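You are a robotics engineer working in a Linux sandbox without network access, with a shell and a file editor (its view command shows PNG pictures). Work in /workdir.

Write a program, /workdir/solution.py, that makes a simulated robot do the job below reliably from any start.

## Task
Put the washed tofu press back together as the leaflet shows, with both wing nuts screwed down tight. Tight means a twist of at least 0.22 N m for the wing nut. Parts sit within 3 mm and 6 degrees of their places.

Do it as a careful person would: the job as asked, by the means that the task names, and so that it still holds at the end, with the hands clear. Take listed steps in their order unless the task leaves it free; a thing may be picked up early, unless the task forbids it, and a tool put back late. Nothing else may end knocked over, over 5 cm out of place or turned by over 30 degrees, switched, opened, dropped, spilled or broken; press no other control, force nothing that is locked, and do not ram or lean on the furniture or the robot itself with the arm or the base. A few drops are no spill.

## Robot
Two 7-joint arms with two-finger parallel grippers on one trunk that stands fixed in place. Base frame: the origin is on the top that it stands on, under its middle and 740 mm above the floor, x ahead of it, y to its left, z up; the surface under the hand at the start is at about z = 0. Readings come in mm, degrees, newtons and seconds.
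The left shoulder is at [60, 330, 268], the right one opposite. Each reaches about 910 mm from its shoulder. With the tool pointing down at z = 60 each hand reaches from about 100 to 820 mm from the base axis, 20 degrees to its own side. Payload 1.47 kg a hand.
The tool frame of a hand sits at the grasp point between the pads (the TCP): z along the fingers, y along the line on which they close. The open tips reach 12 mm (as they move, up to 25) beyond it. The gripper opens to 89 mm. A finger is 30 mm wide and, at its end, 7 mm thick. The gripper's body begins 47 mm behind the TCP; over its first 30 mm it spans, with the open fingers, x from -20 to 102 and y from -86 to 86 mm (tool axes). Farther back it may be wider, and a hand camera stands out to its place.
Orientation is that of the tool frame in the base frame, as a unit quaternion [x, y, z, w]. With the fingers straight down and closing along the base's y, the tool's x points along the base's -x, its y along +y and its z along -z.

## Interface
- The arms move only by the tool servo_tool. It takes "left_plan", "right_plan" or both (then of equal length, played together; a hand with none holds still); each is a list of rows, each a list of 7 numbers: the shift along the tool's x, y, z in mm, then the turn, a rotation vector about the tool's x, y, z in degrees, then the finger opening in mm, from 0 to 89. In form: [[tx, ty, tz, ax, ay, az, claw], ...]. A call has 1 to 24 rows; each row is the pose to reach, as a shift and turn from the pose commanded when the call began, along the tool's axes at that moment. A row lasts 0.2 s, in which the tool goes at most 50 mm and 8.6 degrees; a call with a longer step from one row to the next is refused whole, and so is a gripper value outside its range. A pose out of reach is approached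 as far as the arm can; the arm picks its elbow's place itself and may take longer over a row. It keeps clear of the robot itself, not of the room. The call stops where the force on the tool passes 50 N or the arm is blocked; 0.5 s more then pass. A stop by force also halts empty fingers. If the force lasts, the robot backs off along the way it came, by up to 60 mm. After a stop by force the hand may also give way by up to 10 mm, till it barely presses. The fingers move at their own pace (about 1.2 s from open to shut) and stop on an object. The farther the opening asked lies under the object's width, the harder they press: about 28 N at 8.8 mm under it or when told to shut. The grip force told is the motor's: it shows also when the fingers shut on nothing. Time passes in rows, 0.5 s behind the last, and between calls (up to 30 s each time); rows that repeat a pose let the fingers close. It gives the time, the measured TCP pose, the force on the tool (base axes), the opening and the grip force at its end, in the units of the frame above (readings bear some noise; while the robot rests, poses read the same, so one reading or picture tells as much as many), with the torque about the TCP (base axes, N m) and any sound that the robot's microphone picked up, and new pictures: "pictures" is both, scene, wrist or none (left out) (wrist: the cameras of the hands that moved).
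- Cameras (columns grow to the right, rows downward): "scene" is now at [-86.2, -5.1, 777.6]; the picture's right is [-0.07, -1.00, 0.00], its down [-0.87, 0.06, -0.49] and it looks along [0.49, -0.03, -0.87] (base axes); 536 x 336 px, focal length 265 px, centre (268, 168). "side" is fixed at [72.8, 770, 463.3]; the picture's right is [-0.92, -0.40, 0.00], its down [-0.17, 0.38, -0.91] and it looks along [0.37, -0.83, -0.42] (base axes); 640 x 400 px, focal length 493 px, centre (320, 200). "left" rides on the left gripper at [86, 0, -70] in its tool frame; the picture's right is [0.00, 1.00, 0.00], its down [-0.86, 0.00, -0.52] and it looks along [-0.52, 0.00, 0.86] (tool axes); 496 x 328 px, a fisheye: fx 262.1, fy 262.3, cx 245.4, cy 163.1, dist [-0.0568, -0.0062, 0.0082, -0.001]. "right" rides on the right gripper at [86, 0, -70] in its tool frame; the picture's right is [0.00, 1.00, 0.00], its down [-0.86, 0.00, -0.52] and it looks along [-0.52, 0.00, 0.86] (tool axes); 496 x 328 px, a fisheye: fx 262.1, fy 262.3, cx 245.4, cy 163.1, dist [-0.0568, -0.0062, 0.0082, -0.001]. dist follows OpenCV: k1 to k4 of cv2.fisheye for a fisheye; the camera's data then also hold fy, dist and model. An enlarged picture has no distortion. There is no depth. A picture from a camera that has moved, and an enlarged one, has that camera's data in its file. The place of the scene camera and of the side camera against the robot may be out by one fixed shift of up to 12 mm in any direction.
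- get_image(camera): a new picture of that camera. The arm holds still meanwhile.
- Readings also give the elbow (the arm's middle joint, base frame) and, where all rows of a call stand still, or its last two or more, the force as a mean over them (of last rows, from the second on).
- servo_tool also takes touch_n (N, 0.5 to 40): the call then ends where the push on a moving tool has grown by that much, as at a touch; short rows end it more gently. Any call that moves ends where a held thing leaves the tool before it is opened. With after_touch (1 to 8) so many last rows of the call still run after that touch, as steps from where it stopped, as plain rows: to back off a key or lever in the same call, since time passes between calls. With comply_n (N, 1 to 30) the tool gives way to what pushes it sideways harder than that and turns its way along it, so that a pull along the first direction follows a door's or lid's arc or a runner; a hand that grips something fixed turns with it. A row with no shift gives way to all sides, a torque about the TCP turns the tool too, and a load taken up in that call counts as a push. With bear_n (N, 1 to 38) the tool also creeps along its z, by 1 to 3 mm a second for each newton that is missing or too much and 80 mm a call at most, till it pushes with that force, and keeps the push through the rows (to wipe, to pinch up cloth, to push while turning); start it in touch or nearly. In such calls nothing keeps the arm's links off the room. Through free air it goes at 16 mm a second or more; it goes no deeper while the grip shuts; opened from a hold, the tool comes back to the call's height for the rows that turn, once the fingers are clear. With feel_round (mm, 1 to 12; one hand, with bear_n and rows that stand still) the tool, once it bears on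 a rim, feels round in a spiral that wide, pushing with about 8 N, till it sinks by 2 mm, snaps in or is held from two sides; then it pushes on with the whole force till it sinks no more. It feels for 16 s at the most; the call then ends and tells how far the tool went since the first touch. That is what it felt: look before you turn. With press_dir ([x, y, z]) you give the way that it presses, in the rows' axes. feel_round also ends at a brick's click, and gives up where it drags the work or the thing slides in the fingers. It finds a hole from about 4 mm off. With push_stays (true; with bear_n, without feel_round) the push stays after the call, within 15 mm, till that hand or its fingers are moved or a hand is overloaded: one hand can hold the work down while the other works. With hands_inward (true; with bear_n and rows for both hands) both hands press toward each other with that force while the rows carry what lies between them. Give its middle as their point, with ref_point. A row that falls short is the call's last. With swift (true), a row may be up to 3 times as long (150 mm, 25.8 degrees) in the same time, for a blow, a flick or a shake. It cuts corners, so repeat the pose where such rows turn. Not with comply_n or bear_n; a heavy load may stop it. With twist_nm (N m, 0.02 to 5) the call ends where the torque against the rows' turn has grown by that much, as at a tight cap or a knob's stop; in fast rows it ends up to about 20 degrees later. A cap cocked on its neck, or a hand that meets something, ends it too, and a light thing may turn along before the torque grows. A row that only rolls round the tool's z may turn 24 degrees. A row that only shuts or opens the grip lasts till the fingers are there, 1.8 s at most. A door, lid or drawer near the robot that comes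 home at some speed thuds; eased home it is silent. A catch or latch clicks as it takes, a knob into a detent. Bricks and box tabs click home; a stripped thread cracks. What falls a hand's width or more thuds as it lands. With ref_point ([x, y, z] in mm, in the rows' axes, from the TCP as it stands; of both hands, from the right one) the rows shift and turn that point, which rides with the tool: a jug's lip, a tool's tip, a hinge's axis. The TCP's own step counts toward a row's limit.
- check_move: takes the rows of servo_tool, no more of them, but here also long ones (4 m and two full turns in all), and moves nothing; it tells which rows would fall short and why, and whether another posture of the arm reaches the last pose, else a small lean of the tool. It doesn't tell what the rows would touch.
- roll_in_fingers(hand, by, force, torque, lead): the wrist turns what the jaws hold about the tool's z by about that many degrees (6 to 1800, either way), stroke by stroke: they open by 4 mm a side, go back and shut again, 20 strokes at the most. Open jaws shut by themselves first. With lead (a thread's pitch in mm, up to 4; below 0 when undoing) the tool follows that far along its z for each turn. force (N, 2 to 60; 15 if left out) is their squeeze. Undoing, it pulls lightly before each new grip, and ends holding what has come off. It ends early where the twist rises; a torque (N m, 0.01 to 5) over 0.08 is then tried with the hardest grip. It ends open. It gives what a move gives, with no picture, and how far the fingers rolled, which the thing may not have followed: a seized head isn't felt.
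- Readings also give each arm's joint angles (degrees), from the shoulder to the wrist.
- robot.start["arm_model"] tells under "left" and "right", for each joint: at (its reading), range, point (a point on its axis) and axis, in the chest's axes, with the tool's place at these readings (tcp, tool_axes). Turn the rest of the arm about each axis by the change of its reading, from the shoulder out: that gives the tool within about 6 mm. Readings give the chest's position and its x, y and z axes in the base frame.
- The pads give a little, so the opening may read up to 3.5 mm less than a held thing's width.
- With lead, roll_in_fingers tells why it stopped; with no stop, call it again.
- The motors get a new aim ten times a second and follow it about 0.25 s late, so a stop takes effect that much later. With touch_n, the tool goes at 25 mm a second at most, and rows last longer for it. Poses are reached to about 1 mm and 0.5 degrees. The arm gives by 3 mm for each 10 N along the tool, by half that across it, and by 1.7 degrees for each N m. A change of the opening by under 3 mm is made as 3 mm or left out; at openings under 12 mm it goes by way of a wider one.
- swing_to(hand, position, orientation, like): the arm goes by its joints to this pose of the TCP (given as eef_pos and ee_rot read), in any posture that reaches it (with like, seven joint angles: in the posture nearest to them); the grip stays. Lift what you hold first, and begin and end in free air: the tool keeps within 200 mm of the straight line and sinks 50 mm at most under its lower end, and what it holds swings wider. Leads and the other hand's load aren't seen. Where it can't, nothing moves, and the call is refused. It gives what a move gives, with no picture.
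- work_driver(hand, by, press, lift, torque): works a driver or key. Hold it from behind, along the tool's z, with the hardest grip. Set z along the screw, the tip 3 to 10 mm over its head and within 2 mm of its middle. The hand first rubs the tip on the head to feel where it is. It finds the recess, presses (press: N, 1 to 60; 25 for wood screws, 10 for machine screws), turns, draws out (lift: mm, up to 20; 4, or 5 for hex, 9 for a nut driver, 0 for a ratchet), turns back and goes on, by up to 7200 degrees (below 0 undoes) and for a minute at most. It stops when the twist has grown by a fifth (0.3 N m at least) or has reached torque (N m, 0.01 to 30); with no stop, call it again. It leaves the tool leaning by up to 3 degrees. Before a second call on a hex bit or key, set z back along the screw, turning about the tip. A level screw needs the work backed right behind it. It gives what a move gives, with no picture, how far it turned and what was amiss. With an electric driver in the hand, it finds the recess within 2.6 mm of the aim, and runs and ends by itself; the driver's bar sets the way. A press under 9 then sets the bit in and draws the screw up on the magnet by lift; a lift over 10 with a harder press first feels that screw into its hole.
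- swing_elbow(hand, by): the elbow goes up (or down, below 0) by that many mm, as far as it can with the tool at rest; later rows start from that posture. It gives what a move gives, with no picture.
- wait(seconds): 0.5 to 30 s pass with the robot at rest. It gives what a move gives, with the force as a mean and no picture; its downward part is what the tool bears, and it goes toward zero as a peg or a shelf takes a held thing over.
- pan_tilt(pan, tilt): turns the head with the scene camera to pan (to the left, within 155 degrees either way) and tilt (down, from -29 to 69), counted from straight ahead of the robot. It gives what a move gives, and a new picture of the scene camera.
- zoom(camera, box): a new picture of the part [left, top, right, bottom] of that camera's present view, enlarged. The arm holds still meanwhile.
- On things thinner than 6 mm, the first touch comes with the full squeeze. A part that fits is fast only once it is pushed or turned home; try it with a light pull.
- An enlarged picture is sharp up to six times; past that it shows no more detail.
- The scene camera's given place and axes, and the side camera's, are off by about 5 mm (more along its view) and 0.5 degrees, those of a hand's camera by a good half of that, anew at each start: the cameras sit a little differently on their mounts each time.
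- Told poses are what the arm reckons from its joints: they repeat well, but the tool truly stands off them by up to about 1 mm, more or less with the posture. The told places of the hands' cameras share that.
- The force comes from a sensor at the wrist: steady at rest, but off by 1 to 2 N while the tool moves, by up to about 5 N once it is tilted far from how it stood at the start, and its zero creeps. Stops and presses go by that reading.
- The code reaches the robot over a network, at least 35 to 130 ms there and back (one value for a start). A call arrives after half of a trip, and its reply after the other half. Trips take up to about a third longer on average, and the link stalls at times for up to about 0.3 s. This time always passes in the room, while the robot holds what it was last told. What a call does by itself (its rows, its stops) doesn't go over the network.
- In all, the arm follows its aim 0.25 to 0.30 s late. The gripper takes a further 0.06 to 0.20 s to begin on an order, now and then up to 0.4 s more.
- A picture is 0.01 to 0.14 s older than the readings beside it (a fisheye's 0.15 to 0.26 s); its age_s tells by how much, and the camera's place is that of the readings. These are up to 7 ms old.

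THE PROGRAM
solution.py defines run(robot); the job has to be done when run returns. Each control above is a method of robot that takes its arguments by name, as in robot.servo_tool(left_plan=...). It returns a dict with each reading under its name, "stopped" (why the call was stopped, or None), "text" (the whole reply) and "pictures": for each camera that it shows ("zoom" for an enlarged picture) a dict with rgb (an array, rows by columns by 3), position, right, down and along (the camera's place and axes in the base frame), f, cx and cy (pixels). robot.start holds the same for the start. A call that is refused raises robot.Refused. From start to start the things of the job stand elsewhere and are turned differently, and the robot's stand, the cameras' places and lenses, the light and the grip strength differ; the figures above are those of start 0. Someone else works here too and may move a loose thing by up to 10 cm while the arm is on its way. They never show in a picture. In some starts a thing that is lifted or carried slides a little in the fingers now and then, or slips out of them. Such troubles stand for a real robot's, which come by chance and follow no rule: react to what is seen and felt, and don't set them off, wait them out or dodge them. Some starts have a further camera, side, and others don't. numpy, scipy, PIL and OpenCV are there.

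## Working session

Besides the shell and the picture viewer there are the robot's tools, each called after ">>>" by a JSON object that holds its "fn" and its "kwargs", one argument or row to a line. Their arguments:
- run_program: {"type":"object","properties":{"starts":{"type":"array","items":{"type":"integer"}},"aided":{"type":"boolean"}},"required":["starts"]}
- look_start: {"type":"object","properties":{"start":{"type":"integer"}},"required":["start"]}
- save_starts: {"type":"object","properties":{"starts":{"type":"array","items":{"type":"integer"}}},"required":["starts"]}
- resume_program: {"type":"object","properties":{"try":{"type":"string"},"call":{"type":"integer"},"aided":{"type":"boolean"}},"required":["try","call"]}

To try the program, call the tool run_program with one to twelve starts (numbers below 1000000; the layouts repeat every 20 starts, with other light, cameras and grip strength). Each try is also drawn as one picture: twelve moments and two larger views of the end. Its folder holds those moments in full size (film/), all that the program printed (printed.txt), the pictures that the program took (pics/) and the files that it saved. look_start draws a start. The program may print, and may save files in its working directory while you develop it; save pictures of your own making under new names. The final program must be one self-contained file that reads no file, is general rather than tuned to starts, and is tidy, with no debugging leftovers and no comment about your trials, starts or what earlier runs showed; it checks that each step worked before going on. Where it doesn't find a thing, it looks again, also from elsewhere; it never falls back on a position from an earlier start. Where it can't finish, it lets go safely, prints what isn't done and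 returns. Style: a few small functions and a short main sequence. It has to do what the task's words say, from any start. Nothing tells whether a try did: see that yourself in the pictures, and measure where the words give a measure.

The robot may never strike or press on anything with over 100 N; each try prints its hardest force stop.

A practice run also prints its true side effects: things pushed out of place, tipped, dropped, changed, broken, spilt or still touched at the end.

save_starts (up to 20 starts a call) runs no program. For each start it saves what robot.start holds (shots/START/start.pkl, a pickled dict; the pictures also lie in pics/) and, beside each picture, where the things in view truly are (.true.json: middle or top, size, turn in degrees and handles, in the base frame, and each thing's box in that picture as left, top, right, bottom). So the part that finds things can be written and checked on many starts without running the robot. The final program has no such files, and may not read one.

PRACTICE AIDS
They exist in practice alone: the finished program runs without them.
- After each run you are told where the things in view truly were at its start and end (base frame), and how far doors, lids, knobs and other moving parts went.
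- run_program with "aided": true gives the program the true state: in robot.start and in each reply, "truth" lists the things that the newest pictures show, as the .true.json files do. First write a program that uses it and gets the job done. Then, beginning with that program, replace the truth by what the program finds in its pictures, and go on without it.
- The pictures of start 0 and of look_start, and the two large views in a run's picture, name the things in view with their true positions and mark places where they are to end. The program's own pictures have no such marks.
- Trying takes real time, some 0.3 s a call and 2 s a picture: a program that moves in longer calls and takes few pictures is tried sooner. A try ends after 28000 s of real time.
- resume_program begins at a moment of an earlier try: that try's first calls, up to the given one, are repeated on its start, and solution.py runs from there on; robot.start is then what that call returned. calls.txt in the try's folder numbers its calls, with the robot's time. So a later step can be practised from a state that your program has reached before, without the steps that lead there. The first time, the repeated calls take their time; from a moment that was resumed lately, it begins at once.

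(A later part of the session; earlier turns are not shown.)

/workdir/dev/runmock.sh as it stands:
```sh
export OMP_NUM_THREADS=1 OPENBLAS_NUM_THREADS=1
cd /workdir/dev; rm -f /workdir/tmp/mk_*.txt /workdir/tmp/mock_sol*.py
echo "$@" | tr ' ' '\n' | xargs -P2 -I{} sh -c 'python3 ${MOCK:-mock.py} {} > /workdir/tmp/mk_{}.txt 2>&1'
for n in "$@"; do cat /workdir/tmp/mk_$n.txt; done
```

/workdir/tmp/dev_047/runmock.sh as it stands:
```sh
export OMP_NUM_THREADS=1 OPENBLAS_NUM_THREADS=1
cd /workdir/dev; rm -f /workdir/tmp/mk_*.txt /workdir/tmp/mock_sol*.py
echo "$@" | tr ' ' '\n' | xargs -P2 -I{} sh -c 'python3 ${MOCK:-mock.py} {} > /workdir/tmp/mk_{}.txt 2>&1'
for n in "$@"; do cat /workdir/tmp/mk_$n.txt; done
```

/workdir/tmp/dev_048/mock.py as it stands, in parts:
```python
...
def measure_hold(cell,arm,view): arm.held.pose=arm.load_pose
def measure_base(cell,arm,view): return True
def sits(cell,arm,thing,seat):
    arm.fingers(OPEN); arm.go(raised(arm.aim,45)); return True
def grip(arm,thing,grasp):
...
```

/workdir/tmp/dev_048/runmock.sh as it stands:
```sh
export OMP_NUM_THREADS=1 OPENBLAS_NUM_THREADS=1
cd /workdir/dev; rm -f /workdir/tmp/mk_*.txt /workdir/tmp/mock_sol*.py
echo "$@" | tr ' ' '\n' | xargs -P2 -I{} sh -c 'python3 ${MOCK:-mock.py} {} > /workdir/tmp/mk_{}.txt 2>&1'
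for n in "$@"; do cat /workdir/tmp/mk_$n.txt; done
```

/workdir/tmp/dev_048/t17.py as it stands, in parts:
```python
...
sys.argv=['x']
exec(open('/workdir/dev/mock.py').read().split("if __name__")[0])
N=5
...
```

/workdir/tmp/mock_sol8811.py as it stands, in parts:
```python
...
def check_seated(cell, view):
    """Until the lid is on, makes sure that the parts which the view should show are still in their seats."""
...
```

```bash
cd /workdir; grep -n "visible_edges" solution.py; sed -n 1320,1720p solution.py
```

```text
429:    def visible_edges(self, shape, pose, others=()):
469:    points, ways = view.visible_edges(shape, guess, others)
506:            edges = [view.visible_edges(shape, pose, others) for view in views]
582:        for pixel in view.project(apply(pose, view.visible_edges(shape, pose, without(others, pose))[0])):
659:    return Sighting(share * min(1.0, 0.3 + 1.2 * len(view.visible_edges(kind, pose, others)[0]) / whole), pose)
1484:    if len(view.visible_edges(BASE, before, others)[0]) < 25:
1862:        return (len(view.visible_edges(thing.kind, thing.pose, others)[0]) > 80
    return places


def other_places(cell, thing, attitude):
    return [place for place in free_places(cell, thing, attitude) if norm((place - thing.pose)[:2, 3]) > 100]


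# ---------------------------------------------------------------- looking

LOOKOUTS = ((270, 370), (310, -360), (330, 0), (130, 170), (130, -170), (480, 330), (480, -330), (150, 480), (150, -480))


def surest(sightings):
    return max(sightings, key=lambda sighting: sighting.merit)


def square(middle, half):
    return middle[:2] - half, middle[:2] + half


def outward(arm, point):
    return np.degrees(np.arctan2(*(point[1::-1] - arm.shoulder[1::-1])))


def face(cell, arm, point, distance, slants):
    """Aims the hand's camera at the point with the first of these swivels and leans that works, if any does."""
    for swivel, lean in slants:
        eye = pointing_down(0, 0, 0, outward(arm, point) + swivel, lean) @ MOUNT
        eye[:3, 3] = point - distance * eye[:3, 2]
        if clearance(apply(eye @ inv(MOUNT), cell.carried(arm)), cell.obstacles(), 30) > 25:
            try:
                cell.travel(arm, eye @ inv(MOUNT))
                return True
            except NoWay:
                pass
    return False


def face_anyhow(cell, point, distance, first_swivel=0):
    """Gives the arm that then looks at the point, or None."""
    slants = [(first_swivel + swivel, lean) for swivel in (0, 50, -50, 110, -110) for lean in (0, 20, 35)]
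    arms = [cell.holder()] if cell.holder() else sorted(cell.arms, key=lambda arm: norm(arm.aim[:3, 3] - point))
    return next((arm for arm in arms if face(cell, arm, point, distance, slants)), None)


def overview(cell):
    """The table as the head sees it, joined from enlarged tiles."""
    for arm in cell.arms:
        cell.park(arm)
    whole = View(cell.robot.pan_tilt(pan=0, tilt=62)["pictures"]["scene"])
    volume = box_corners((-20, 900), (-640, 660), (0, 60))
    pixels = np.clip(whole.project(volume), 0, whole.shown.shape[::-1])
    xs, ys = (np.linspace(low, high, count).tolist() for low, high, count in zip(pixels.min(0), pixels.max(0), (5, 4)))
    blockers = cell.arms[0].blockers + [item for arm in cell.arms for item in cell.parked[arm]]
    tiles = [cell.robot.zoom(camera="scene", box=[xs[i], ys[j], xs[i + 1], ys[j + 1]])["pictures"]["zoom"]
             for i in range(4) for j in range(3)]
    view = overhead([View(tile, blockers=blockers) for tile in tiles], volume, 0.9)
    view.pose = cell.head_correction @ view.pose
    return view


def lookout(cell, spot, swivel=0):
    """The surroundings of the spot as a hand sees them from high up, or None."""
    point = np.array([*spot[:2], 0.0])
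    arm = face_anyhow(cell, point, 440, swivel)
    if arm is None:
        return None
    camera = arm.pose @ MOUNT
    tiles = [arm.look(apply(camera, 400 * box_corners((0, 0.72 * x), (-0.1, y), [1])), settle=(x, y) == (-1, -0.8))
             for x in SIDES for y in (-0.8, 0.6)]
    return overhead(tiles, box_corners(*zip(*square(point, 330)), (0, 70)), 0.9)


def adopt(thing, sighting):
    """Takes the sighting for true, unless it is doubtful or the thing has often been sought there in vain."""
    merit, pose = sighting
    if merit > thing.kind.least_merit and sum(gap_between(pose, earlier)[0] < 15 for earlier in thing.sought_at) < 3:
        thing.pose = pose


def pick_out(cell, things, view, area, askew=False):
    """Notes the poses of those unknown things that the view shows."""
    for thing in things:
        if thing.pose is None:
            adopt(thing, locate(thing.kind, view, area, cell.occluders(thing), askew))


def trace(cell, thing, view, last):
    """Looks for a lost part straight below where it was, and leaning or lying on other things round there."""
    others, lowest = cell.occluders(thing), apply(last, thing.kind.corners)[:, 2].min()
    sightings = [examine(thing.kind, raised(last, -fall), view, (3, 3, 5, 4, 4, 3), others) for fall in np.arange(0, lowest, 10)]
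    sightings = [sighting for sighting in sightings if plausible(thing.kind, sighting.pose, view, others)]
    adopt(thing, surest(sightings + [locate(thing.kind, view, square(last[:3, 3], 150), others, True)]))


def seek(cell, thing):
    """Looks for the thing from several sides where it was last, then with the head, then from further places."""
    last = thing.sought_at[-1:]
    spots = sorted(np.array(LOOKOUTS), key=lambda spot: sum(norm(spot - pose[:2, 3]) for pose in last))
    looks = [(pose[:2, 3], swivel) for pose in last for swivel in (0, 100, -100)]
    for count, (spot, swivel) in enumerate(looks + [(None, 0)] + [(spot, swivel) for swivel in (0, 90) for spot in spots]):
        view = lookout(cell, spot, swivel) if spot is not None else None if cell.holder() else overview(cell)
        if view is not None:
            pick_out(cell, [thing], view, TABLE if spot is None else square(spot, 250))
            if thing.pose is None and thing.kind in PARTS and count < len(looks):
                trace(cell, thing, view, *last)
            elif thing.kind in PARTS and swivel:
                pick_out(cell, [thing], view, square(spot, 150), True)
        if thing.pose is not None and confirmed(cell, thing):
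            return
    thing.sought_at = last
    raise Trouble(f"the {thing.kind.name} is nowhere to be seen")


def confirmed(cell, thing):
    """What shows beyond the table's sides may pass for a part, so a sighting near them takes a second, closer look."""
    doubtful = thing.kind in PARTS and abs(thing.middle[1]) > TABLE[1][1] - 100
    arm = face_anyhow(cell, thing.middle, 280) if doubtful else None
    if arm is not None:
        refind(cell, arm, thing)
    return thing.pose is not None


def refind(cell, arm, thing):
    """Looks at the thing from where the hand is; it is lost if it doesn't show there."""
    kind, others = thing.kind, cell.occluders(thing)
    view = arm.look(apply(thing.pose, kind.middle + box_corners(*zip(-kind.extent - 6, kind.extent + 6))))
    guesses = [thing.pose @ turn("z", roll) for roll in ((0, -20, 20, -38, 38) if kind is NUT else (0,))]
    spread = (2, 2, 2, 6, 6, 6) if kind is NUT else (4, 4, 4, 4, 4, 3)
    best = surest(examine(kind, guess, view, spread, others) for guess in guesses)
    if best.merit < SURE:
        best = surest([best, locate(kind, view, square(thing.middle, 50), others)])
    if best.merit > LIKELY:
        thing.pose = best.pose
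    else:
        thing.lose()


def press_shape(cell):
    """The base and all that sits on it, as one shape."""
    whole = Kind("press", least_merit=LIKELY)
    whole.rods, whole.twins = BASE.rods, [np.eye(4)]
    for kind, seat in [(BASE, np.eye(4))] + [(thing.kind, thing.seat) for thing in cell.seated()]:
        whole.include(kind, seat)
    return whole


def seek_base(cell, arm):
    before = cell.base.pose
    press = Thing(press_shape(cell), before)
    press.lose()
    arm.line(raised(arm.aim, max(0, OVER_STUDS + 20 - apply(arm.aim, cell.carried(arm))[:, 2].min())))
    cell.set_base(None)
    try:
        seek(cell, press)
        pose = min((press.pose @ twin for twin in BASE.twins), key=lambda twin: gap_between(twin, before)[1])
        before = upright(*pose[:2, 3], 0, yaw_of(pose))
    finally:
        cell.set_base(before)


def measure_base(cell, arm, view):
    """Corrects the base's pose from the view, unless it is hidden; where it has been moved, finds it anew and tells so."""
    before, others = cell.base.pose, cell.occluders(cell.base)
    if len(view.visible_edges(BASE, before, others)[0]) < 25:
        return True
    pose, share, _ = fit(BASE, before, [view], (1.5, 1.5, 0.7, 0.2, 0.2, 0.7), others)
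    if share < LIKELY:
        farther, more, _ = fit(BASE, before, [view], (6, 6, 1, 0.3, 0.3, 3), others)
        pose, share = (farther, more) if more > share + 0.12 else (pose, share)
    if share > 0.42:
        cell.set_base(pose)
    elif fit(press_shape(cell), before, [view], (1, 1, 0.5, 0.2, 0.2, 0.5), cell.occluders(cell.base, *cell.seated()))[1] < 0.42:
        seek_base(cell, arm)
        return False
    return True


def calibrate(cell, arm):
    """Finds how the hand's camera sits on its mount, from views of the base from several sides."""
    base, sightings, spread = cell.base, [], (9, 9, 6, 1, 1, 2)
    for slants in (((-110, 0), (-90, 10), (-130, 20)), ((0, 20), (30, 30), (-30, 30)),
                   ((110, 0), (90, 10), (130, 20)), ((0, -15), (40, -15), (-40, -15), (0, 0))):
        if face(cell, arm, base.pose[:3, 3], 310, slants):
            view = arm.look(base.outline)
            guess = fit(BASE, base.pose, [view], spread, cell.occluders(base))[0]
            pose, share, information = fit(BASE, guess, [view], spread, cell.occluders(base))
            if share < LIKELY:
                seek_base(cell, arm)
                raise Trouble("the base was not where it had been")
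            sightings.append((view.told, inv(view.pose) @ pose, information))

    def stand(x):
        return upright(*base.pose[:2, 3], 0, yaw_of(base.pose)) @ upright(*x[6:8], 0, x[8])

    def misfits(x):
        rows = [x[:6] / (3, 3, 5, 0.3, 0.3, 0.3)]
        for told, seen, information in sightings:
            doubt = np.linalg.cholesky(inv(information) + np.diag(np.repeat([0.15, 0.03], 3) ** 2))
            rows.append(np.linalg.solve(doubt, untwist(inv(stand(x)) @ told @ twist(x[:6]) @ seen)))
        return np.concatenate(rows)

    best = least_squares(misfits, np.zeros(9))
    if len(sightings) < 3 or best.cost > 400:
        raise Trouble(f"the {arm.name} camera's views of the base don't agree")
    arm.correction, base.pose = twist(best.x[:6]), stand(best.x)


def align_head(cell, view):
    """Shifts the head's camera so that the base shows where the hands found it."""
    pose, share, _ = fit(BASE, cell.base.pose, [view], (9, 9, 12, 0.7, 0.7, 2))
    for _ in range(2 if share > SURE else 0):
        correction = shift(*(cell.base.pose - pose)[:3, 3])
        view.pose, cell.head_correction = correction @ view.pose, correction @ cell.head_correction
        pose = fit(BASE, correction @ pose, [view], (4, 4, 12, 0.7, 0.7, 1))[0]


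def find_boards(cell, view):
    """A board is told by the walls that stand in its cleats."""
    for kind, wall_kind, slots in ((FIRST_BOARD, LONG_WALL, (shift(0, 15, 8), shift(0, 95, 8))),
                                   (SECOND_BOARD, SHORT_WALL, (upright(-95, -65, 8, 90), upright(-30, -65, 8, 90)))):
        (board,) = cell.of(kind)
        walls = [upright(*wall.pose[:2, 3], 8, yaw_of(wall.pose)) for wall in cell.of(wall_kind) if wall.pose is not None]
        guesses = [wall @ twin @ inv(slot) for wall in walls for twin in wall_kind.twins for slot in slots]
        if board.pose is None and guesses:
            merit, pose = surest(examine(kind, guess, view, (5, 5, 1, 0.3, 0.3, 1.5), cell.occluders(board)) for guess in guesses)
            board.pose = upright(*pose[:2, 3], 0, yaw_of(pose)) if merit > LIKELY else None


def sharpen(cell, view):
    """Improves the poses of the loose things that the view shows well."""
    for thing in cell.of(*PARTS, *BOARDS):
        if thing.pose is not None:
            flat = thing.kind in BOARDS
            merit, pose = examine(thing.kind, thing.pose, view, (3, 3, 0.3, 0.1, 0.1, 1) if flat else (3, 3, 3, 3, 3, 2),
                                  cell.occluders(thing))
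            if merit > SURE:
                thing.pose = pose


# ---------------------------------------------------------------- getting hold of things

LAY_DOWN, DETOUR = "lay down", 8


def grip(arm, thing, grasp):
    """Shuts the fingers; where they meet something of another width, opens them again."""
    arm.fingers(grasp.width - grasp.slack - 10)
    if not -3.5 - grasp.slack < arm.gap - grasp.width < 3.5:
        arm.fingers(grasp.width + grasp.play)
        return False
    arm.held, arm.hold, arm.width = thing, inv(grasp.tool), arm.gap
    return True


def pick(arm, thing, grasp):
    """Goes down on the thing from above it and lifts it; tells whether it is then in the hand."""
    tool, opening = thing.pose @ grasp.tool @ inv(arm.bias), min(OPEN, grasp.width + grasp.play)
    arm.fingers(opening)
    if arm.line(raised(tool, 8), 5, touch_n=6):
        if thing.kind is NUT:
            arm.line(raised(tool, -5), 1, touch_n=2.5)
            arm.go(raised(arm.aim, finger_reach(grasp.width - grasp.slack) - finger_reach(opening) + 0.5))
        else:
            arm.line(tool, 2.5, touch_n=6)
    taken = arm.pose[2, 3] - tool[2, 3] < 3.5 and grip(arm, thing, grasp)
    free = arm.rise(15, 5, touch_n=12)
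    arm.check_hold()
    if taken and not free:
        arm.line(tool, 3, touch_n=4)
        let_go(arm)
    arm.rise(35, 20)
    arm.check_hold()
    return taken and free


def take(cell, thing, planner):
    """Looks closely at the thing and picks it up by the best of the planner's plans; gives that plan, or None."""
    seen_from, misses = None, 0
    for _ in range(14):
        if thing.pose is None:
            seek(cell, thing)
            seen_from = None
        plans = planner(cell, thing)
        if not plans:
            arm = face_anyhow(cell, thing.middle, 280) if seen_from is None else None
            if arm is None:
                break
        else:
            arm, grasp, angles = plans[0][1:4]
            try:
                cell.travel(arm, cell.over(thing.pose @ grasp.tool, HOVER), angles)
                if not arm.reaches(thing.pose @ grasp.tool):
                    raise NoWay("out of reach")
            except NoWay:
                arm.shun(thing.pose @ grasp.tool)
                continue
            if seen_from is not None and gap_between(seen_from, arm.aim)[0] < 25:
                if pick(arm, thing, grasp):
                    thing.sought_at.clear()
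                    return plans[0]
                misses += 1
                if misses >= 2:
                    arm.shun(thing.pose @ grasp.tool)
                if misses == 4:
                    break
        if arm.opening < OPEN:
            arm.fingers(OPEN)
        refind(cell, arm, thing)
        seen_from = arm.aim
    return None


def measure_hold(cell, arm, view):
    """Finds how the thing lies in the fingers, between which it may have slid."""
    thing, closing = arm.held, np.abs(arm.hold[1, :3]) > 0.7
    for slide, swivel in ((2.5, 3), (8, 8), (25, 12)):
        spread = np.r_[np.where(closing, 0.6, slide), np.where(closing, swivel, 3 if thing.kind is NUT else 0.7)]
        pose, share, _ = fit(thing.kind, view.tool @ arm.hold, [view], spread, cell.around())
        if share > 0.45:
            arm.hold, thing.pose = inv(view.tool) @ pose, pose
            return
    raise Trouble(f"the {thing.kind.name} can't be made out in the hand")


def let_go(arm):
    thing, thing.pose = arm.held, arm.load_pose
    arm.held = None
    arm.fingers(arm.width + (18 if thing.kind is NUT else 7))
    arm.rise(35)


def lay_down(cell, arm, target):
    """Lowers what the hand holds at the target until it touches, and lets go."""
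    thing, goal = arm.held, target @ inv(arm.hold) @ inv(arm.bias)
    cell.travel(arm, raised(goal, 25), descent=25)
    if arm.line(raised(goal, 5), 4, touch_n=4):
        arm.line(raised(goal, -12), 1.2, touch_n=2)
    let_go(arm)
    thing.pose = thing.kind.settled(target)


def set_down(arm):
    """Lowers what the hand holds where it is, until it rests, and lets go."""
    arm.line(raised(arm.aim, -arm.aim[2, 3]), 5, touch_n=4)
    arm.check_hold()
    let_go(arm)


def put_aside(cell, arm):
    """Lays what the hand holds on a free place, or else down where it is."""
    thing, hand = arm.held, swept_hand(round(arm.width), 8)
    for attitude in (thing.kind.settled(arm.load_pose), arm.load_pose):
        places = free_places(cell, thing, attitude)
        tools = [raised(place, 5) @ inv(arm.hold) for place in places]
        costs = [crowding(hand, tool, cell.obstacles()) for tool in tools] + cell.postures(arm, tools, 110)[1] if tools else []
        if min(costs, default=np.inf) < np.inf:
            with contextlib.suppress(NoWay):
                return lay_down(cell, arm, places[np.argmin(costs)])
    set_down(arm)


def shifting_plans(cell, thing, places, grasps, steepest=50):
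    """Ways to take the thing and lay it down at one of the places."""
    plans = plans_for(cell, thing, thing.pose, [raised(place, 5) for place in places], grasps, steepest)
    return [plan._replace(target=raised(plan.target, -5), sequel=LAY_DOWN) for plan in plans]


def skewed_grasps(thing):
    """Ways to take a leaning thing as if it lay flat; it may turn in them, so they serve only to shift it."""
    flats = [inv(thing.pose) @ raised(thing.kind.settled(thing.pose), lift) for lift in (1, 4)]
    return [Grasp(flat @ grasp.tool, grasp.width, grasp.cost + 3, 20) for flat in flats for grasp in grasps_of(thing.kind)]


def pushes(cell, thing):
    """Headings and distances by which the thing could be pushed into the open, the best first."""
    obstacles, skin, options = cell.obstacles(thing), apply(raised(thing.pose, 3), thing.kind.skin[::2]), []
    least = clearance(skin, obstacles, 2) - 1.5
    halos = [np.vstack([skin + way * out + (0, 0, up) for out, up in ((9, 0), (17, 0), (25, 0), (50, 60))])
             for way in circle((0, 0, 0), 1, 8)]
    edges = [yaw_of(pose) + np.arange(0, 360, 90) for shape, pose in obstacles
             if shape in (BASE, *BOARDS) and shape.distance(apply(inv(pose), skin)).min() < 25]
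    for heading in np.concatenate([yaw_of(thing.pose) + np.arange(0, 360, 22.5), *edges]):
        for distance in range(15, 260, 15):
            move = apply(turn("z", heading), (distance, 0, 0))
            spot = (thing.middle + move)[:2]
            if clearance(skin + move, obstacles, 2) < least or max(*(TABLE[0] - spot), *(spot - TABLE[1])) > -20 - distance / 3:
                break
            blocked = np.mean([clearance(halo + move, obstacles, 1) < 0 for halo in halos])
            cramped = max(0, 190 - norm(cell.feet - spot, axis=1).min()) + max(0, 130 - spot[0])
            known = sum(np.exp(-norm(spot - place) / 30) for place in thing.stuck_at)
            options.append((12 * np.sqrt(blocked) + distance / 30 + cramped / 8 + 8 * known, heading, distance))
    return sorted(options)


def pushers(cell, thing, heading, distance):
    """Ways for the shut fingers to make that push: the cost, and the tool's poses at the start and the end."""
    line, hand, obstacles = upright(*thing.middle[:2], 0, heading), swept_hand(0, 0), cell.obstacles(thing)
    skin = apply(inv(line) @ thing.pose, thing.kind.skin)
    skin = skin[np.abs(skin[:, 1]) < 20]
    back = skin[:, 0].min()
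```

```bash
cd /workdir; sed -n 1720,2348p solution.py | head -330
```

```text
    back = skin[:, 0].min()
    rear = skin[skin[:, 0] < back + 15, 2]
    heights = [rear.min() + lift for lift in (2, 6, 10, 12) if rear.min() + lift < rear.max() - 3]
    leans = [(0, 0, 0)] + [lean for angle in (20, 36) for lean in circle((0, 0, 0), angle, 8)]
    for lean, yaw in itertools.product(leans, (90, -90)):
        tip = twist([0, 0, 0, *lean]) @ pointing_down(0, 0, finger_reach(0), yaw)
        tip = raised(tip, -apply(tip, hand_shape(0).corners)[:, 2].min())
        for height in heights:
            tools = [line @ shift(x, 0, height) @ tip
                     for x in np.linspace(back - 12 - abs(lean[1]) / 3, back + distance - 3, 3 + distance // 25)]
            cost = abs(lean[0]) / 25 + abs(lean[1]) / 15 + (height - rear.min()) / 4
            for tool in [*tools, cell.over(tools[0], 30), cell.over(tools[0], HOVER)]:
                cost += crowding(hand, tool, obstacles) / len(tools) if cost < np.inf else 0
            if cost < np.inf and thing.kind.distance(apply(inv(thing.pose) @ tools[0], hand.skin)).min() > 1.5:
                yield cost, tools[0], tools[-1]
                break


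def best_push(cell, thing):
    """The cost of the best push, the arm and its posture, and the tool's poses at the start and the end."""
    best, tried = (np.inf,) * 5, set()
    for cost, heading, distance in pushes(cell, thing):
        if cost + 4 > best[0]:
            break
        ways = [] if heading in tried else list(pushers(cell, thing, heading, distance))
        for arm in cell.arms if ways else ():
            tried.add(heading)
            angles, costs = cell.postures(arm, [first for _, first, _ in ways], 80)
            ends, reached = arm.chain.solve(np.array([last for *_, last in ways]), angles)
            costs += np.where(reached, cell.tightness(arm, ends), np.inf) + [cost + way[0] for way in ways]
            k = costs.argmin()
            best = min(best, (costs[k], arm, angles[k], *ways[k][1:]), key=lambda option: option[0])
    return best


def nudge(cell, thing):
    """Pushes a thing that can't be taken where it lies into the open."""
    thing.stuck_at.append(thing.middle[:2])
    for _ in range(4):
        cost, arm, angles, first, last = best_push(cell, thing)
        if cost == np.inf:
            break
        arm.fingers(0)
        arm.shun(first)
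        try:
            cell.travel(arm, cell.over(first, HOVER), angles)
        except NoWay:
            continue
        if arm.line(cell.over(first, 30)) and arm.line(first, 4, touch_n=4):
            arm.line(last, 4, touch_n=5)
            way = (arm.aim - first)[:3, 3] * (1, 1, 0)
            thing.pose = shift(*unit(way) * max(0, norm(way) - 8)) @ thing.pose
            arm.line(shift(*-3 * unit(way)) @ arm.aim)
        arm.rise(HOVER, 30)
        return
    thing.lose()
    raise Trouble(f"the {thing.kind.name} lies where it can be neither taken nor pushed")


def meeting(cell, first, second):
    """Where one hand can pass a thing to the other, each leaning to its own side; or None."""
    giver, taker = first.grasp.tool, second.grasp.tool
    hands = [hand_shape(min(OPEN, round(first.grasp.width + play))) for play in (0, 12)]
    comer = apply(inv(giver) @ taker, swept_hand(second.grasp.width, 20).skin)
    if giver[:3, 2] @ taker[:3, 2] > 0.5 or min(hand.distance(comer).min() for hand in hands) < 10:
        return None
    axes = [unit(giver[:3, 2] + taker[:3, 2]), unit(giver[:3, 2] - taker[:3, 2])]
    pose = shift(360, 0, 230)
    pose[:3, :3] = Rotation.align_vectors([(0, 0, -1), (0, -first.arm.side, 0)], axes)[0].as_matrix()
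    costs = [cell.postures(plan.arm, [pose @ plan.grasp.tool @ shift(z=-back) for back in (0, 90)])[1]
             for plan in (first, second)]
    return pose if np.max(costs) < 8 else None


def handover_plans(cell, thing, targets):
    """A plan whose target is a meeting with the other hand and whose sequel is that hand's plan."""
    grasps = [grasp for grasp in grasps_of(thing.kind) if np.abs(grasp.tool[:3, 2]).max() > 0.99]
    firsts = plans_for(cell, thing, thing.pose, [thing.pose], grasps, breadth=20)
    seconds = [plan for target in targets if firsts for plan in plans_for(cell, thing, target, [target], grasps, breadth=20)]
    pairs = sorted(((first, second) for first in firsts for second in seconds if first.arm is not second.arm
                    and abs(first.grasp.tool[0, 3] - second.grasp.tool[0, 3]) > 45),
                   key=lambda pair: pair[0].cost + pair[1].cost)
    for first, second in pairs[:3000]:
        pose = meeting(cell, first, second)
        if pose is not None:
            return [first._replace(target=pose, sequel=second)]
    return []


def hand_over(cell, giver, pose, plan):
    """Passes the held thing to the other hand at the meeting pose."""
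    thing, taker = giver.held, plan.arm
    cell.travel(giver, pose @ inv(giver.hold))
    measure_hold(cell, giver, giver.look(apply(giver.load_pose, thing.kind.corners)))
    taker.fingers(plan.grasp.width + 20)
    cell.travel(taker, thing.pose @ plan.grasp.tool @ shift(z=-90))
    measure_hold(cell, giver, giver.look(thing.outline))
    tool = thing.pose @ plan.grasp.tool @ inv(taker.bias)
    taker.go(tool @ shift(z=-45))
    if not (taker.line(tool, 4, touch_n=4) and grip(taker, thing, plan.grasp)):
        taker.go(tool @ shift(z=-90))
        raise Trouble(f"the {thing.kind.name} could not be handed over")
    giver.held = None
    giver.fingers(giver.width + 12)
    giver.go(giver.aim @ shift(z=-90))
    taker.check_hold()


def fetch(cell, thing, planner):
    """Gets the thing into a hand, after as much shifting, pushing or passing as that takes; gives the last plan."""
    for _ in range(10):
        plan = take(cell, thing, planner)
        if plan is None:
            if thing.pose is not None:
                nudge(cell, thing)
        elif plan.sequel is None:
            return plan
        elif plan.sequel is LAY_DOWN:
            lay_down(cell, plan.arm, plan.target)
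            thing.shifts += 1
        else:
            hand_over(cell, plan.arm, plan.target, plan.sequel)
            return plan.sequel
    raise Trouble(f"the {thing.kind.name} can't be got hold of")


# ---------------------------------------------------------------- the wooden parts

# Heights over the seat: at the entry a part first meets the others, at the release the hand can go no lower,
# and from the lodge on it can't miss its seat.
Step = collections.namedtuple("Step", "kind seat entry release lodge")
STEPS = [Step(FLOOR, shift(z=24), 9, 0, 2.5),
         *[Step(LONG_WALL, shift(0, 37 * side, 19), 5, 0, 2.2) for side in SIDES],
         *[Step(SHORT_WALL, upright(76 * side, 0, 24, 90), 55, 19, 23) for side in SIDES],
         Step(LID, shift(z=36), 43, 0, 35),
         Step(BAR, shift(z=BAR_TOP - 16), 35, 0, 26)]


def check_seated(cell, view):
    """Until the lid is on, makes sure that the parts which the view should show are still in their seats."""
    def gone(thing):
        others = cell.occluders(thing)
        return (len(view.visible_edges(thing.kind, thing.pose, others)[0]) > 80
                and fit(thing.kind, thing.pose, [view], (0.5, 0.5, 0.5, 1.5, 0.3, 0.3), others)[1] < 0.38)

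    missing = list(filter(gone, cell.seated())) if cell.of(LID)[0].seat is None else []
    for thing in missing:
        thing.lose()
    if missing:
        raise Trouble(f"the {missing[0].kind.name} has left its seat")


def line_up(cell, arm, seat, entry):
    """Brings the held part to just over its seat, by what the hand's camera shows of both; tells if it got there."""
    thing, height = arm.held, max(OVER_STUDS - seat[2, 3], entry + 20)
    cell.travel(arm, raised(cell.base.pose @ seat @ inv(arm.hold), height), descent=height - entry)
    for _ in range(5):
        view = arm.look(np.vstack([apply(cell.base.pose, BASE.points), apply(arm.load_pose, thing.kind.corners)]))
        measure_hold(cell, arm, arm.look(thing.outline, False) if thing.kind is NUT else view)
        if not measure_base(cell, arm, view):
            raise Moved("the base has been moved")
        check_seated(cell, view)
        error = untwist(inv(cell.base.pose @ seat) @ thing.pose)
        if norm(error[:2]) < 0.35 and abs(error[5]) * thing.kind.extent[0] < 25 and abs(error[2]) < entry + 10:
            break
        goal = raised(cell.base.pose @ seat @ inv(arm.hold), entry + 6) @ inv(view.tool) @ arm.aim
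        if not (arm.line(raised(goal, max(error[2] - entry - 6, 4)), 10) and arm.line(goal, 5, touch_n=7)):
            arm.check_hold()
            arm.shun(cell.base.pose @ seat @ inv(arm.hold))
            return False
    return True


def lower(cell, arm, seat, step):
    """Lowers the held part into its seat, feeling round for it if need be; tells whether it lodged."""
    def height():
        return arm.load_pose[2, 3] - (cell.base.pose @ seat)[2, 3]

    hand, goal = swept_hand(round(arm.width), 6).skin, cell.base.pose @ seat @ inv(arm.hold)
    stops = [stop for stop in np.arange(-3, step.lodge)
             if clearance(apply(raised(goal, max(stop, 0)), hand), cell.obstacles()) > 1]
    if not stops:
        raise Trouble(f"the {step.kind.name} is held so that the hand is in the way")
    arm.line(raised(arm.aim, stops[0] - height()), 2.5, touch_n=6)
    arm.check_hold()
    if height() > step.lodge:
        down = (-arm.aim[2, :3]).tolist()
        arm.play([[0, 0, 0, 0, 0, 0, arm.opening]] * 2, bear_n=9, feel_round=3, press_dir=down)
        arm.check_hold()
    return height() <= step.lodge


def insert(cell, arm, seat, step):
    for _ in range(3):
        if line_up(cell, arm, seat, step.entry) and lower(cell, arm, seat, step):
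            return
    raise Trouble(f"the {step.kind.name} doesn't go in")


def misfit(cell, thing, seat):
    """How far the thing is from the seat: sideways, in height and in degrees."""
    place = min((cell.base.pose @ seat @ twin for twin in thing.kind.twins), key=lambda pose: gap_between(pose, thing.pose)[1])
    offset = thing.middle - apply(place, thing.kind.middle)
    return np.array([norm(offset[:2]), offset[2], gap_between(place, thing.pose)[1]])


def sits(cell, arm, thing, seat):
    """Looks whether the thing sits in the seat, first from where the hand is if that is near, then also from the sides."""
    near, merit, views = norm((arm.aim - cell.base.pose)[:2, 3]) < 150 and arm.line(raised(arm.aim, 45)), 0, []
    arm.fingers(OPEN)
    for swivel in (None, 70, -70):
        if near if swivel is None else face(cell, arm, cell.base.pose[:3, 3], 330, [(swivel, -10), (swivel, 10), (0, 0)]):
            thing.pose = cell.base.pose @ seat if merit < SURE else thing.pose
            view, before = arm.look(cell.base.outline), cell.base.pose
            unmoved = measure_base(cell, arm, view)
            for earlier in views:
                earlier.pose = cell.base.pose @ inv(before) @ earlier.pose
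            if not unmoved:
                continue
            merit, thing.pose = surest(examine(thing.kind, raised(cell.base.pose @ seat, lift), view, (2, 2, 3, 2, 2, 2),
                                               cell.occluders(thing), views) for lift in (0, 8, 18))
            if merit > 0.45 and (np.abs(misfit(cell, thing, seat)) < (2.6, 1.8, 3)).all():
                return True
            views.append(view)
    if merit < LIKELY:
        thing.lose()
    return False


def press_home(cell, arm, thing):
    """Pushes on the middle of the thing's top with shut fingers."""
    top = apply(thing.pose, thing.kind.skin)
    top = top[norm(top[:, :2] - thing.middle[:2], axis=1) < 14, 2].max()
    tools = [pointing_down(*thing.middle[:2], top + finger_reach(0), yaw_of(thing.pose) + yaw) for yaw in range(0, 360, 90)]
    angles, costs = cell.postures(arm, tools, 60)
    costs += [crowding(swept_hand(0, 0), raised(tool, -3), cell.obstacles(thing)) for tool in tools]
    if costs.min() < np.inf:
        tool = tools[costs.argmin()]
        arm.fingers(0)
        cell.travel(arm, raised(tool, 30), angles[costs.argmin()])
        arm.line(raised(tool, -20), 3, touch_n=10)
        arm.go(raised(tool, 35), 10)


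def settles(cell, thing, step):
    """Whether the thing is in its seat, or goes there when it is pressed."""
    arm = min(cell.arms, key=lambda arm: norm((arm.aim - cell.base.pose)[:3, 3]))
    for press in (False, True):
        if thing.pose is None or (misfit(cell, thing, step.seat) > (7, step.lodge + 3, 12)).any():
            return False
        if press:
            press_home(cell, arm, thing)
        if sits(cell, arm, thing, step.seat):
            return True
    return False


def assemble(cell, thing, step):
    """Brings the part from wherever it is into its seat."""
    kind, grasps = thing.kind, grasps_of(thing.kind)

    def planner(cell, thing):
        targets = [raised(cell.base.pose @ step.seat @ twin, step.release) for twin in kind.twins]
        leeway = 0.6 * np.degrees(np.arctan2(kind.extent[1], kind.extent[2]))
        righted = (place for twin in kind.twins[::2] for tilt in (0, -leeway, leeway)
                   for place in free_places(cell, thing, turn("x", tilt) @ twin))
        return (plans_for(cell, thing, thing.pose, targets, grasps)
                or shifting_plans(cell, thing, righted, grasps)
                or handover_plans(cell, thing, targets)
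                or shifting_plans(cell, thing, free_places(cell, thing, kind.settled(thing.pose)), grasps)
                or shifting_plans(cell, thing, free_places(cell, thing, thing.pose), skewed_grasps(thing)))

    if cell.holder(thing) or not settles(cell, thing, step):
        if not cell.holder(thing):
            plan = fetch(cell, thing, planner)
            thing.aimed_at = inv(cell.base.pose) @ raised(plan.target, -step.release)
        arm = cell.holder(thing)
        insert(cell, arm, thing.aimed_at, step)
        let_go(arm)
        if not settles(cell, thing, step):
            raise Trouble(f"the {kind.name} doesn't sit in its place")
    thing.step, thing.seat, thing.pose = step, step.seat, cell.base.pose @ step.seat


# ---------------------------------------------------------------- the wing nuts

THREAD_START, PITCH = 124.7, 1.25
STROKE, LAG, FORK, FORK_OPEN = 230.0, 27.0, 20.5, 56.0
SNUG, TIGHT = 0.1, 0.33
NUT_STEPS = [Step(NUT, shift(side * STUD_X, 0, THREAD_START), STUD_TOP - THREAD_START, 0, 4) for side in SIDES]
HUB_GRASPS = [Grasp(shift(z=2) @ turn("x", 180) @ turn("z", spin) @ shift(z=-finger_reach(18)), 18, 0) for spin in (0, 180)]


def stands(nut):
    return tilt_of(nut.pose) < 12


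def even_out(cell, nut):
    """Takes the wings as level and the nut as resting on the table or a board, as near as it does."""
    lowest, tips = nut.outline[:, 2].min(), apply(nut.pose, (0, 0, 17))
    ground = BOARD_TOP if cell.on_board(nut.middle[None]) else 0
    ground = ground if lowest < ground + 6 else lowest
    if stands(nut):
        nut.pose = upright(*nut.pose[:2, 3], ground, yaw_of(nut.pose))
    elif tilt_of(nut.pose) < 168:
        heading = np.degrees(np.arctan2(nut.pose[0, 2], -nut.pose[1, 2]))
        nut.pose = upright(*tips[:2], tips[2] + ground - lowest, heading) @ turn("x", tilt_of(nut.pose)) @ shift(z=-17)
    return ground


def loose_grasps(nut, ground):
    """Ways to grab the nut from any side and at a slant; it may turn in them, so they serve only to shift it."""
    grasps = []
    for heading in yaw_of(nut.pose) + np.arange(0, 360, 18):
        frame = upright(*nut.middle[:2], ground + 1.5, heading)
        across = apply(inv(frame), nut.outline)[:, 1]
        width, middle = round(np.ptp(across)), (across.min() + across.max()) / 2
        skew = abs(np.sin(np.radians(2 * (heading - yaw_of(nut.pose)))))
        for lean, short in itertools.product((-36, -28, -20, 0, 20, 28, 36, 44), (0, 7, 12)):
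            corner, back = (15 - abs(lean) / 3) * np.sin(np.radians(abs(lean))), short * np.sign(lean)
            tool = frame @ pointing_down(-back, middle, corner, 0, lean) @ shift(lean / 3, 0, -finger_reach(width))
            grasps.append(Grasp(inv(nut.pose) @ tool, width, 3 + 2 * skew + short / 3, 14, width - 17))
    return grasps


def tipping_plans(cell, nut):
    """Ways to take a lying nut by its wing tips and set it down tipped up, or first at a handier place.

    A nut that lies with its wings down takes two such moves.
    """
```

```bash
cd /workdir; sed -n 2050,2348p solution.py
```

```text
    level = Thing(NUT, nut.pose)
    ground, tilt = even_out(cell, level), tilt_of(nut.pose)
    over = upright(*apply(level.pose, (0, 0, 17))[:2], ground + 1.5 + finger_reach(41), yaw_of(level.pose))
    grasps = [Grasp(inv(level.pose) @ over @ shift(y=-offset) @ turn("x", 180) @ turn("z", spin), 41, abs(offset - 5) / 4, play)
              for offset in (-9, -5, 0, 5, 9, 12) for spin in (90, -90) for play in (13, 9)]
    grasps = [grasp._replace(cost=grasp.cost + 3 * (grasp.play < 13)) for grasp in grasps]
    nut.pose = level.pose
    plans = shifting_plans(cell, nut, free_places(cell, nut, turn("x", 86 if tilt > 105 else max(0, tilt - 63))), grasps, 70)
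    plans, detour = [plan for plan in plans if plan.cost < 28], DETOUR * (1 + nut.shifts)
    if not plans or plans[0].cost > detour + 5:
        hand, tool, obstacles = swept_hand(41, 13), min(grasps, key=lambda grasp: grasp.cost).tool, cell.obstacles(nut)
        places = [place for place in other_places(cell, nut, turn("x", tilt))
                  if place[0, 2] > 0.4 and crowding(hand, raised(place, 3) @ tool, obstacles) < np.inf]
        plans += [plan._replace(cost=plan.cost + detour)
                  for plan in shifting_plans(cell, nut, places, grasps + loose_grasps(nut, ground)) if plan.cost < 30]
    return sorted(plans, key=lambda plan: plan.cost)


def sweep(cell, arm, stud):
    """The cost of a stroke at the stud, and the tool's yaw at which it starts."""
    hand, options = hand_shape(round(FORK_OPEN)).skin, []
    place = *stud[:2, 3], BAR_TOP + 4 + finger_reach(FORK)
    obstacles = [(thing.kind, thing.pose) for thing in cell.of(LEAFLET) if thing.pose is not None] + cell.frame
    for swivel in (0, 20, -20, 40, -40):
        start = outward(arm, stud[:3, 3]) + swivel + STROKE / 2
        tools = [pointing_down(*place, start - angle) for angle in np.linspace(0, STROKE, 9)]
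        costs = cell.postures(arm, tools)[1]
        room = min(clearance(apply(tool, hand), obstacles, 30) for tool in tools)
        options.append((costs.max() + abs(swivel) / 20 + (30 - room if room > 8 else np.inf), start))
    return min(options)


def turn_nut(arm, degrees, limit, pace=20, **options):
    """Turns the hand clockwise; tells whether the twist grew by the limit."""
    count = int(np.clip(np.ceil(degrees / pace), 1, 24))
    arm.play([[0, 0, 0, 0, 0, degrees * (row + 1) / count, arm.opening] for row in range(count)], twist_nm=limit, **options)
    return bool(arm.reply["stopped"])


def start_nut(cell, nut, step):
    """Brings the nut from wherever it is onto its stud and gives it the first turn."""
    def planner(cell, nut):
        if not stands(nut):
            return tipping_plans(cell, nut)
        ground, stud = even_out(cell, nut), cell.base.pose @ step.seat
        able = [arm for arm in cell.arms if sweep(cell, arm, stud)[0] < np.inf]
        plans = plans_for(cell, nut, nut.pose, [stud @ turn("z", yaw) for yaw in range(0, 360, 60)], HUB_GRASPS)
        return ([plan for plan in plans if plan.arm in able and plan.cost < 20 + DETOUR * nut.shifts]
                or shifting_plans(cell, nut, other_places(cell, nut, np.eye(4)), HUB_GRASPS + loose_grasps(nut, ground)))

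    if not cell.holder(nut):
        fetch(cell, nut, planner)
    arm = cell.holder(nut)
    yaw = sweep(cell, arm, cell.base.pose @ step.seat)[1] + yaw_of(turn("x", 180) @ arm.hold)
    insert(cell, arm, step.seat @ turn("z", yaw - yaw_of(cell.base.pose)), step)
    turn_nut(arm, STROKE, 0.2, bear_n=3)
    nut.pose = upright(*(cell.base.pose @ step.seat)[:3, 3], yaw_of(arm.load_pose) + LAG)
    nut.step, nut.seat, arm.held = step, inv(cell.base.pose) @ nut.pose, None
    nut.turned_by = arm
    arm.fingers(FORK_OPEN)
    measure_nut(cell, arm, nut)


def gauged(pose, view):
    """The nut's pose, slid along the line of sight until the stud's tip in it is at its known height."""
    fits = [fit(STUD_TIP, shift(*pose[:2, 3], STUD_TOP + lift), [view], (0.2, 0.2, 1, 0.01, 0.01, 0.01), [(NUT, pose)])
            for lift in (-1.5, 0, 1.5)]
    tip, share, _ = max(fits, key=lambda result: result[1])
    sight = (pose - view.pose)[:3, 3]
    return shift(*sight / sight[2] * (STUD_TOP - tip[2, 3])) @ pose if share > 0.5 else pose


def measure_nut(cell, arm, nut):
    """Looks how far down its stud the nut is and how its wings stand, from where the hand is or else from the side."""
    for swivel in (None, 40, -40, 0):
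        if swivel is not None and not (face(cell, arm, nut.middle, 230, [(swivel, 0), (swivel, 15), (0, 0)])
                                       and measure_base(cell, arm, arm.look(cell.base.outline))):
            continue
        view = arm.look(apply(nut.pose, box_corners((-24, 24), (-24, 24), (-10, 26))))
        for yaws, spread, least in (((0, -25, 25), (1, 1, 1.5, 1, 1, 8), SURE), (range(0, 180, 20), (2, 2, 4, 3, 3, 8), LIKELY)):
            merit, pose = surest(examine(NUT, nut.pose @ turn("z", yaw), view, spread, cell.occluders(nut)) for yaw in yaws)
            if merit > least and tilt_of(pose) < 8 and pose[2, 3] < THREAD_START + 4:
                nut.pose = upright(*gauged(pose, view)[:3, 3], yaw_of(pose))
                nut.seat = inv(cell.base.pose) @ nut.pose
                return
    nut.lose()
    raise Trouble("a wing nut is not on its stud")


def fork(cell, arm, nut, start):
    """Sets the jaws on either side of the nut's wings; gives the degrees that are left of the stroke."""
    def astride():
        return pointing_down(*nut.pose[:2, 3], nut.pose[2, 3] + 4 + finger_reach(FORK), start - spent) @ inv(arm.bias)

    spent = (start - yaw_of(nut.pose)) % 180
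    if norm((astride() - arm.aim)[:3, 3]) > 6:
        arm.fingers(FORK_OPEN)
        cell.travel(arm, raised(astride(), 30))
        measure_nut(cell, arm, nut)
        spent += (start - spent - yaw_of(nut.pose) + 90) % 180 - 90
        cell.travel(arm, raised(astride(), 30))
        if not arm.line(astride(), 4, touch_n=5):
            raise Trouble("the jaws don't get round a wing nut")
    else:
        back = (yaw_of(astride()) - yaw_of(arm.aim) + 60) % 360 - 60
        count = int(abs(back) / 22) + 1
        arm.play([[0, 0, 0, 0, 0, -back * (row + 1) / count, FORK_OPEN] for row in range(count)])
        arm.go(astride())
    arm.fingers(FORK)
    return STROKE - spent


def release_nut(cell, arm, nut, degrees):
    """Opens the jaws after the nut has been turned by about that much, and looks at it."""
    nut.pose = nut.pose @ turn("z", -degrees)
    arm.fingers(FORK_OPEN)
    measure_nut(cell, arm, nut)


def turned_since(arm, yaw):
    return (yaw - yaw_of(arm.pose) + 20) % 360 - 20


def change_hands(cell, nut):
    """Leaves the nut to the other arm, if that can turn it."""
    other = cell.other(nut.turned_by)
    if sweep(cell, other, nut.pose)[0] < np.inf:
        nut.turned_by = other


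def run_down(cell, nut):
    """Screws the nut down its stud to the bar, with the jaws loosely round it."""
    arm, stops = nut.turned_by, 0
    start = sweep(cell, arm, nut.pose)[1]
    for _ in range(24):
        left = (nut.pose[2, 3] - BAR_TOP) / PITCH * 360
        if left < 40 or stops and nut.pose[2, 3] < BAR_TOP + 3.5:
            return
        if stops == 2:
            break
        degrees, yaw = min(fork(cell, arm, nut, start), left + LAG), yaw_of(arm.pose)
        stops = stops + 1 if turn_nut(arm, degrees, SNUG, pace=10 if left < 350 else 20) else 0
        release_nut(cell, arm, nut, max(0, turned_since(arm, yaw) - LAG))
    change_hands(cell, nut)
    raise Trouble("a wing nut doesn't go down its stud")


def wrench(arm, degrees, torque):
    """Turns the gripped nut in small steps; tells whether it took the torque twice in a row, or far more once."""
    yaw, idle, taken = yaw_of(arm.pose), arm.reading("wrist_torque")[2], [0.0]
    arm.fingers(2 * HUB_RADIUS - 10)
    for _ in range(120):
        turned = turned_since(arm, yaw)
        step = 4 if turned < 14 else 3 if turned > 35 and taken[-1] < max(0.12, torque - 0.1) else 1
        if turned >= degrees or sum(np.array(taken) > 0.2) == 45 or not arm.play([[0, 0, 0, 0, 0, step, arm.opening]] * 3):
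            break
        taken.append(arm.reading("wrist_torque")[2] - idle)
        if min(taken[-2:]) >= torque or taken[-1] > torque + 0.12:
            return True
    return False


def tighten(cell, nut, torque):
    """Grips the nut hard and turns it, stroke by stroke, until it takes the torque down on the bar."""
    arm = nut.turned_by
    start = sweep(cell, arm, nut.pose)[1]
    for _ in range(8):
        degrees, yaw = fork(cell, arm, nut, start), yaw_of(arm.pose)
        tight = wrench(arm, degrees, torque)
        release_nut(cell, arm, nut, max(0, turned_since(arm, yaw) - LAG + 4))
        if tight and nut.pose[2, 3] < BAR_TOP + 3.5:
            return
    change_hands(cell, nut)
    raise Trouble("a wing nut doesn't get tight")


# ---------------------------------------------------------------- the job

def persist(cell, action, *arguments):
    """Tries the action until it works, clearing up after each failure; gives up when it no longer gets on."""
    failures = collections.Counter()
    while True:
        try:
            if failures:
                take_stock(cell)
            return action(cell, *arguments)
        except (Trouble, cell.robot.Refused) as trouble:
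            print(f"That didn't work: {trouble}.")
            stage = len(cell.seated())
            failures[stage] += 1
            if failures[stage] == 12:
                raise
            if not isinstance(trouble, Moved) or failures[stage] % 3 == 0:
                clear_up(cell)


def clear_up(cell):
    """Lifts the hands out of the work, puts down what they still hold, and takes them to the side."""
    for arm in cell.arms:
        try:
            arm.check_hold()
            arm.rise(np.clip(OVER_STUDS + 30 - arm.aim[2, 3], 0, 60))
            if arm.held:
                put_aside(cell, arm)
            cell.park(arm)
        except (Trouble, cell.robot.Refused) as trouble:
            print(f"While clearing up: {trouble}.")


def take_stock(cell):
    """Looks at the base and finds the parts that have been lost.

    Long walls that nothing locks yet may have been hit, and are checked anew; a nut found on a stud stays there.
    """
    arm = None if cell.holder() else face_anyhow(cell, cell.base.pose[:3, 3], 330)
    if arm is not None:
        measure_base(cell, arm, arm.look(cell.base.outline))
    lost = [thing for thing in cell.of(*PARTS) if thing.pose is None and thing.sought_at]
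    for thing in lost:
        seek(cell, thing)
    for wall in cell.unlocked_walls() if lost else ():
        wall.seat = wall.step = None
    for nut, step in itertools.product(cell.of(NUT), NUT_STEPS):
        if nut in lost and stands(nut) and misfit(cell, nut, step.seat)[0] < 5:
            nut.step, nut.seat = step, inv(cell.base.pose) @ nut.pose
            nut.turned_by = min(cell.arms, key=lambda arm: sweep(cell, arm, nut.pose)[0])


def survey(cell):
    view = overview(cell)
    pick_out(cell, cell.of(LEAFLET, BASE), view, TABLE)
    if cell.base.pose is None:
        seek(cell, cell.base)
    for arm in cell.arms:
        persist(cell, calibrate, arm)
    align_head(cell, view)
    pick_out(cell, cell.of(*PARTS), view, TABLE)
    find_boards(cell, view)
    for spot in np.array(LOOKOUTS[1::-1]):
        view = lookout(cell, spot)
        if view is not None:
            sharpen(cell, view)
            pick_out(cell, cell.of(*PARTS), view, square(spot, 250))
            find_boards(cell, view)


def part_for(cell, step):
    """The thing that has been put on in that step, or else the nearest loose one of its kind."""
    place = (cell.base.pose @ step.seat)[:3, 3]
    things = [thing for thing in cell.of(step.kind) if thing.step is step or thing.step is None]
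    return min(things, key=lambda thing: (thing.step is None, not cell.holder(thing),
                                          np.inf if thing.pose is None else norm(thing.middle - place)))


def build(cell):
    """Does those of the leaflet's steps that are still open."""
    for step in STEPS:
        thing = part_for(cell, step)
        if thing.step is None:
            assemble(cell, thing, step)
            cell.forget_refusals()


def fasten(cell):
    """Runs both nuts down to the bar, then tightens them in turn."""
    for step in NUT_STEPS:
        nut = part_for(cell, step)
        if nut.step is None:
            start_nut(cell, nut, step)
            cell.forget_refusals()
        run_down(cell, nut)
    for torque, step in itertools.product((0.5 * TIGHT, TIGHT, TIGHT), NUT_STEPS):
        tighten(cell, part_for(cell, step), torque)


def withdraw(cell):
    """Lowers whatever a hand still holds until it rests, lets go, and takes both hands away."""
    for arm in cell.arms:
        try:
            if arm.held:
                set_down(arm)
            cell.park(arm)
        except (Trouble, cell.robot.Refused) as trouble:
            print(f"While withdrawing: {trouble}.")
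            with contextlib.suppress(Trouble):
                arm.rise(100, 30)


def run(robot):
    cell = Cell(robot)
    try:
        survey(cell)
        persist(cell, build)
        persist(cell, fasten)
        print("The press is together and both wing nuts are tight.")
    except Exception as trouble:
        missing = [thing.kind.name for thing in cell.of(*PARTS) if thing.seat is None]
        print(f"Not done: {trouble}. The wing nuts are not tight. Not in place: {', '.join(missing) or 'nothing'}.")
    withdraw(cell)
```

```bash
cd /workdir; python3 - <<'E'
p='dev/mock.py'; s=open(p).read()
if 'def check_seated' not in s:
    s=s.replace("def measure_base(cell,arm,view): return True\n","def measure_base(cell,arm,view): return True\ndef check_seated(cell,view): pass\n")
    open(p,'w').write(s)
E
time timeout 560 bash dev/runmock.sh 0 9 11 3 2>&1 | tail -40
```

```text
0 cpu 96 calls 394 slr:r16 slr:l6 lol:l4 lol:l3 shl:l7 shl:r9 lid:r4 crr:r4 wit:r8 wit:r4 wit:r5 wit:r15 wit:r7 wit:r4 wit:r5
9 cpu 61 calls 378 slr:l17 lol:l4 lol:l4 shl:l7 shl:l9 lid:r5 crr:r3 wit:l8 wit:r4 wit:l4 wit:l15 wit:l7 wit:l4 wit:l6
11 cpu 60 calls 376 slr:l12 lol:l4 lol:l4 shl:l8 shl:l7 lid:r4 crr:r3 wit:l21 wit:r6 wit:r3 wit:r4 wit:r13 wit:r4 wit:r4
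3 cpu 67 calls 400 slr:l11 lol:l4 lol:l4 shl:l8 shl:l8 lid:r4 crr:r4 wit:l15 wit:l7 wit:l4 wit:l5 wit:r15 wit:r7 wit:r4 wit:r4
real	2m46.667s
user	4m47.630s
sys	0m0.949s
```

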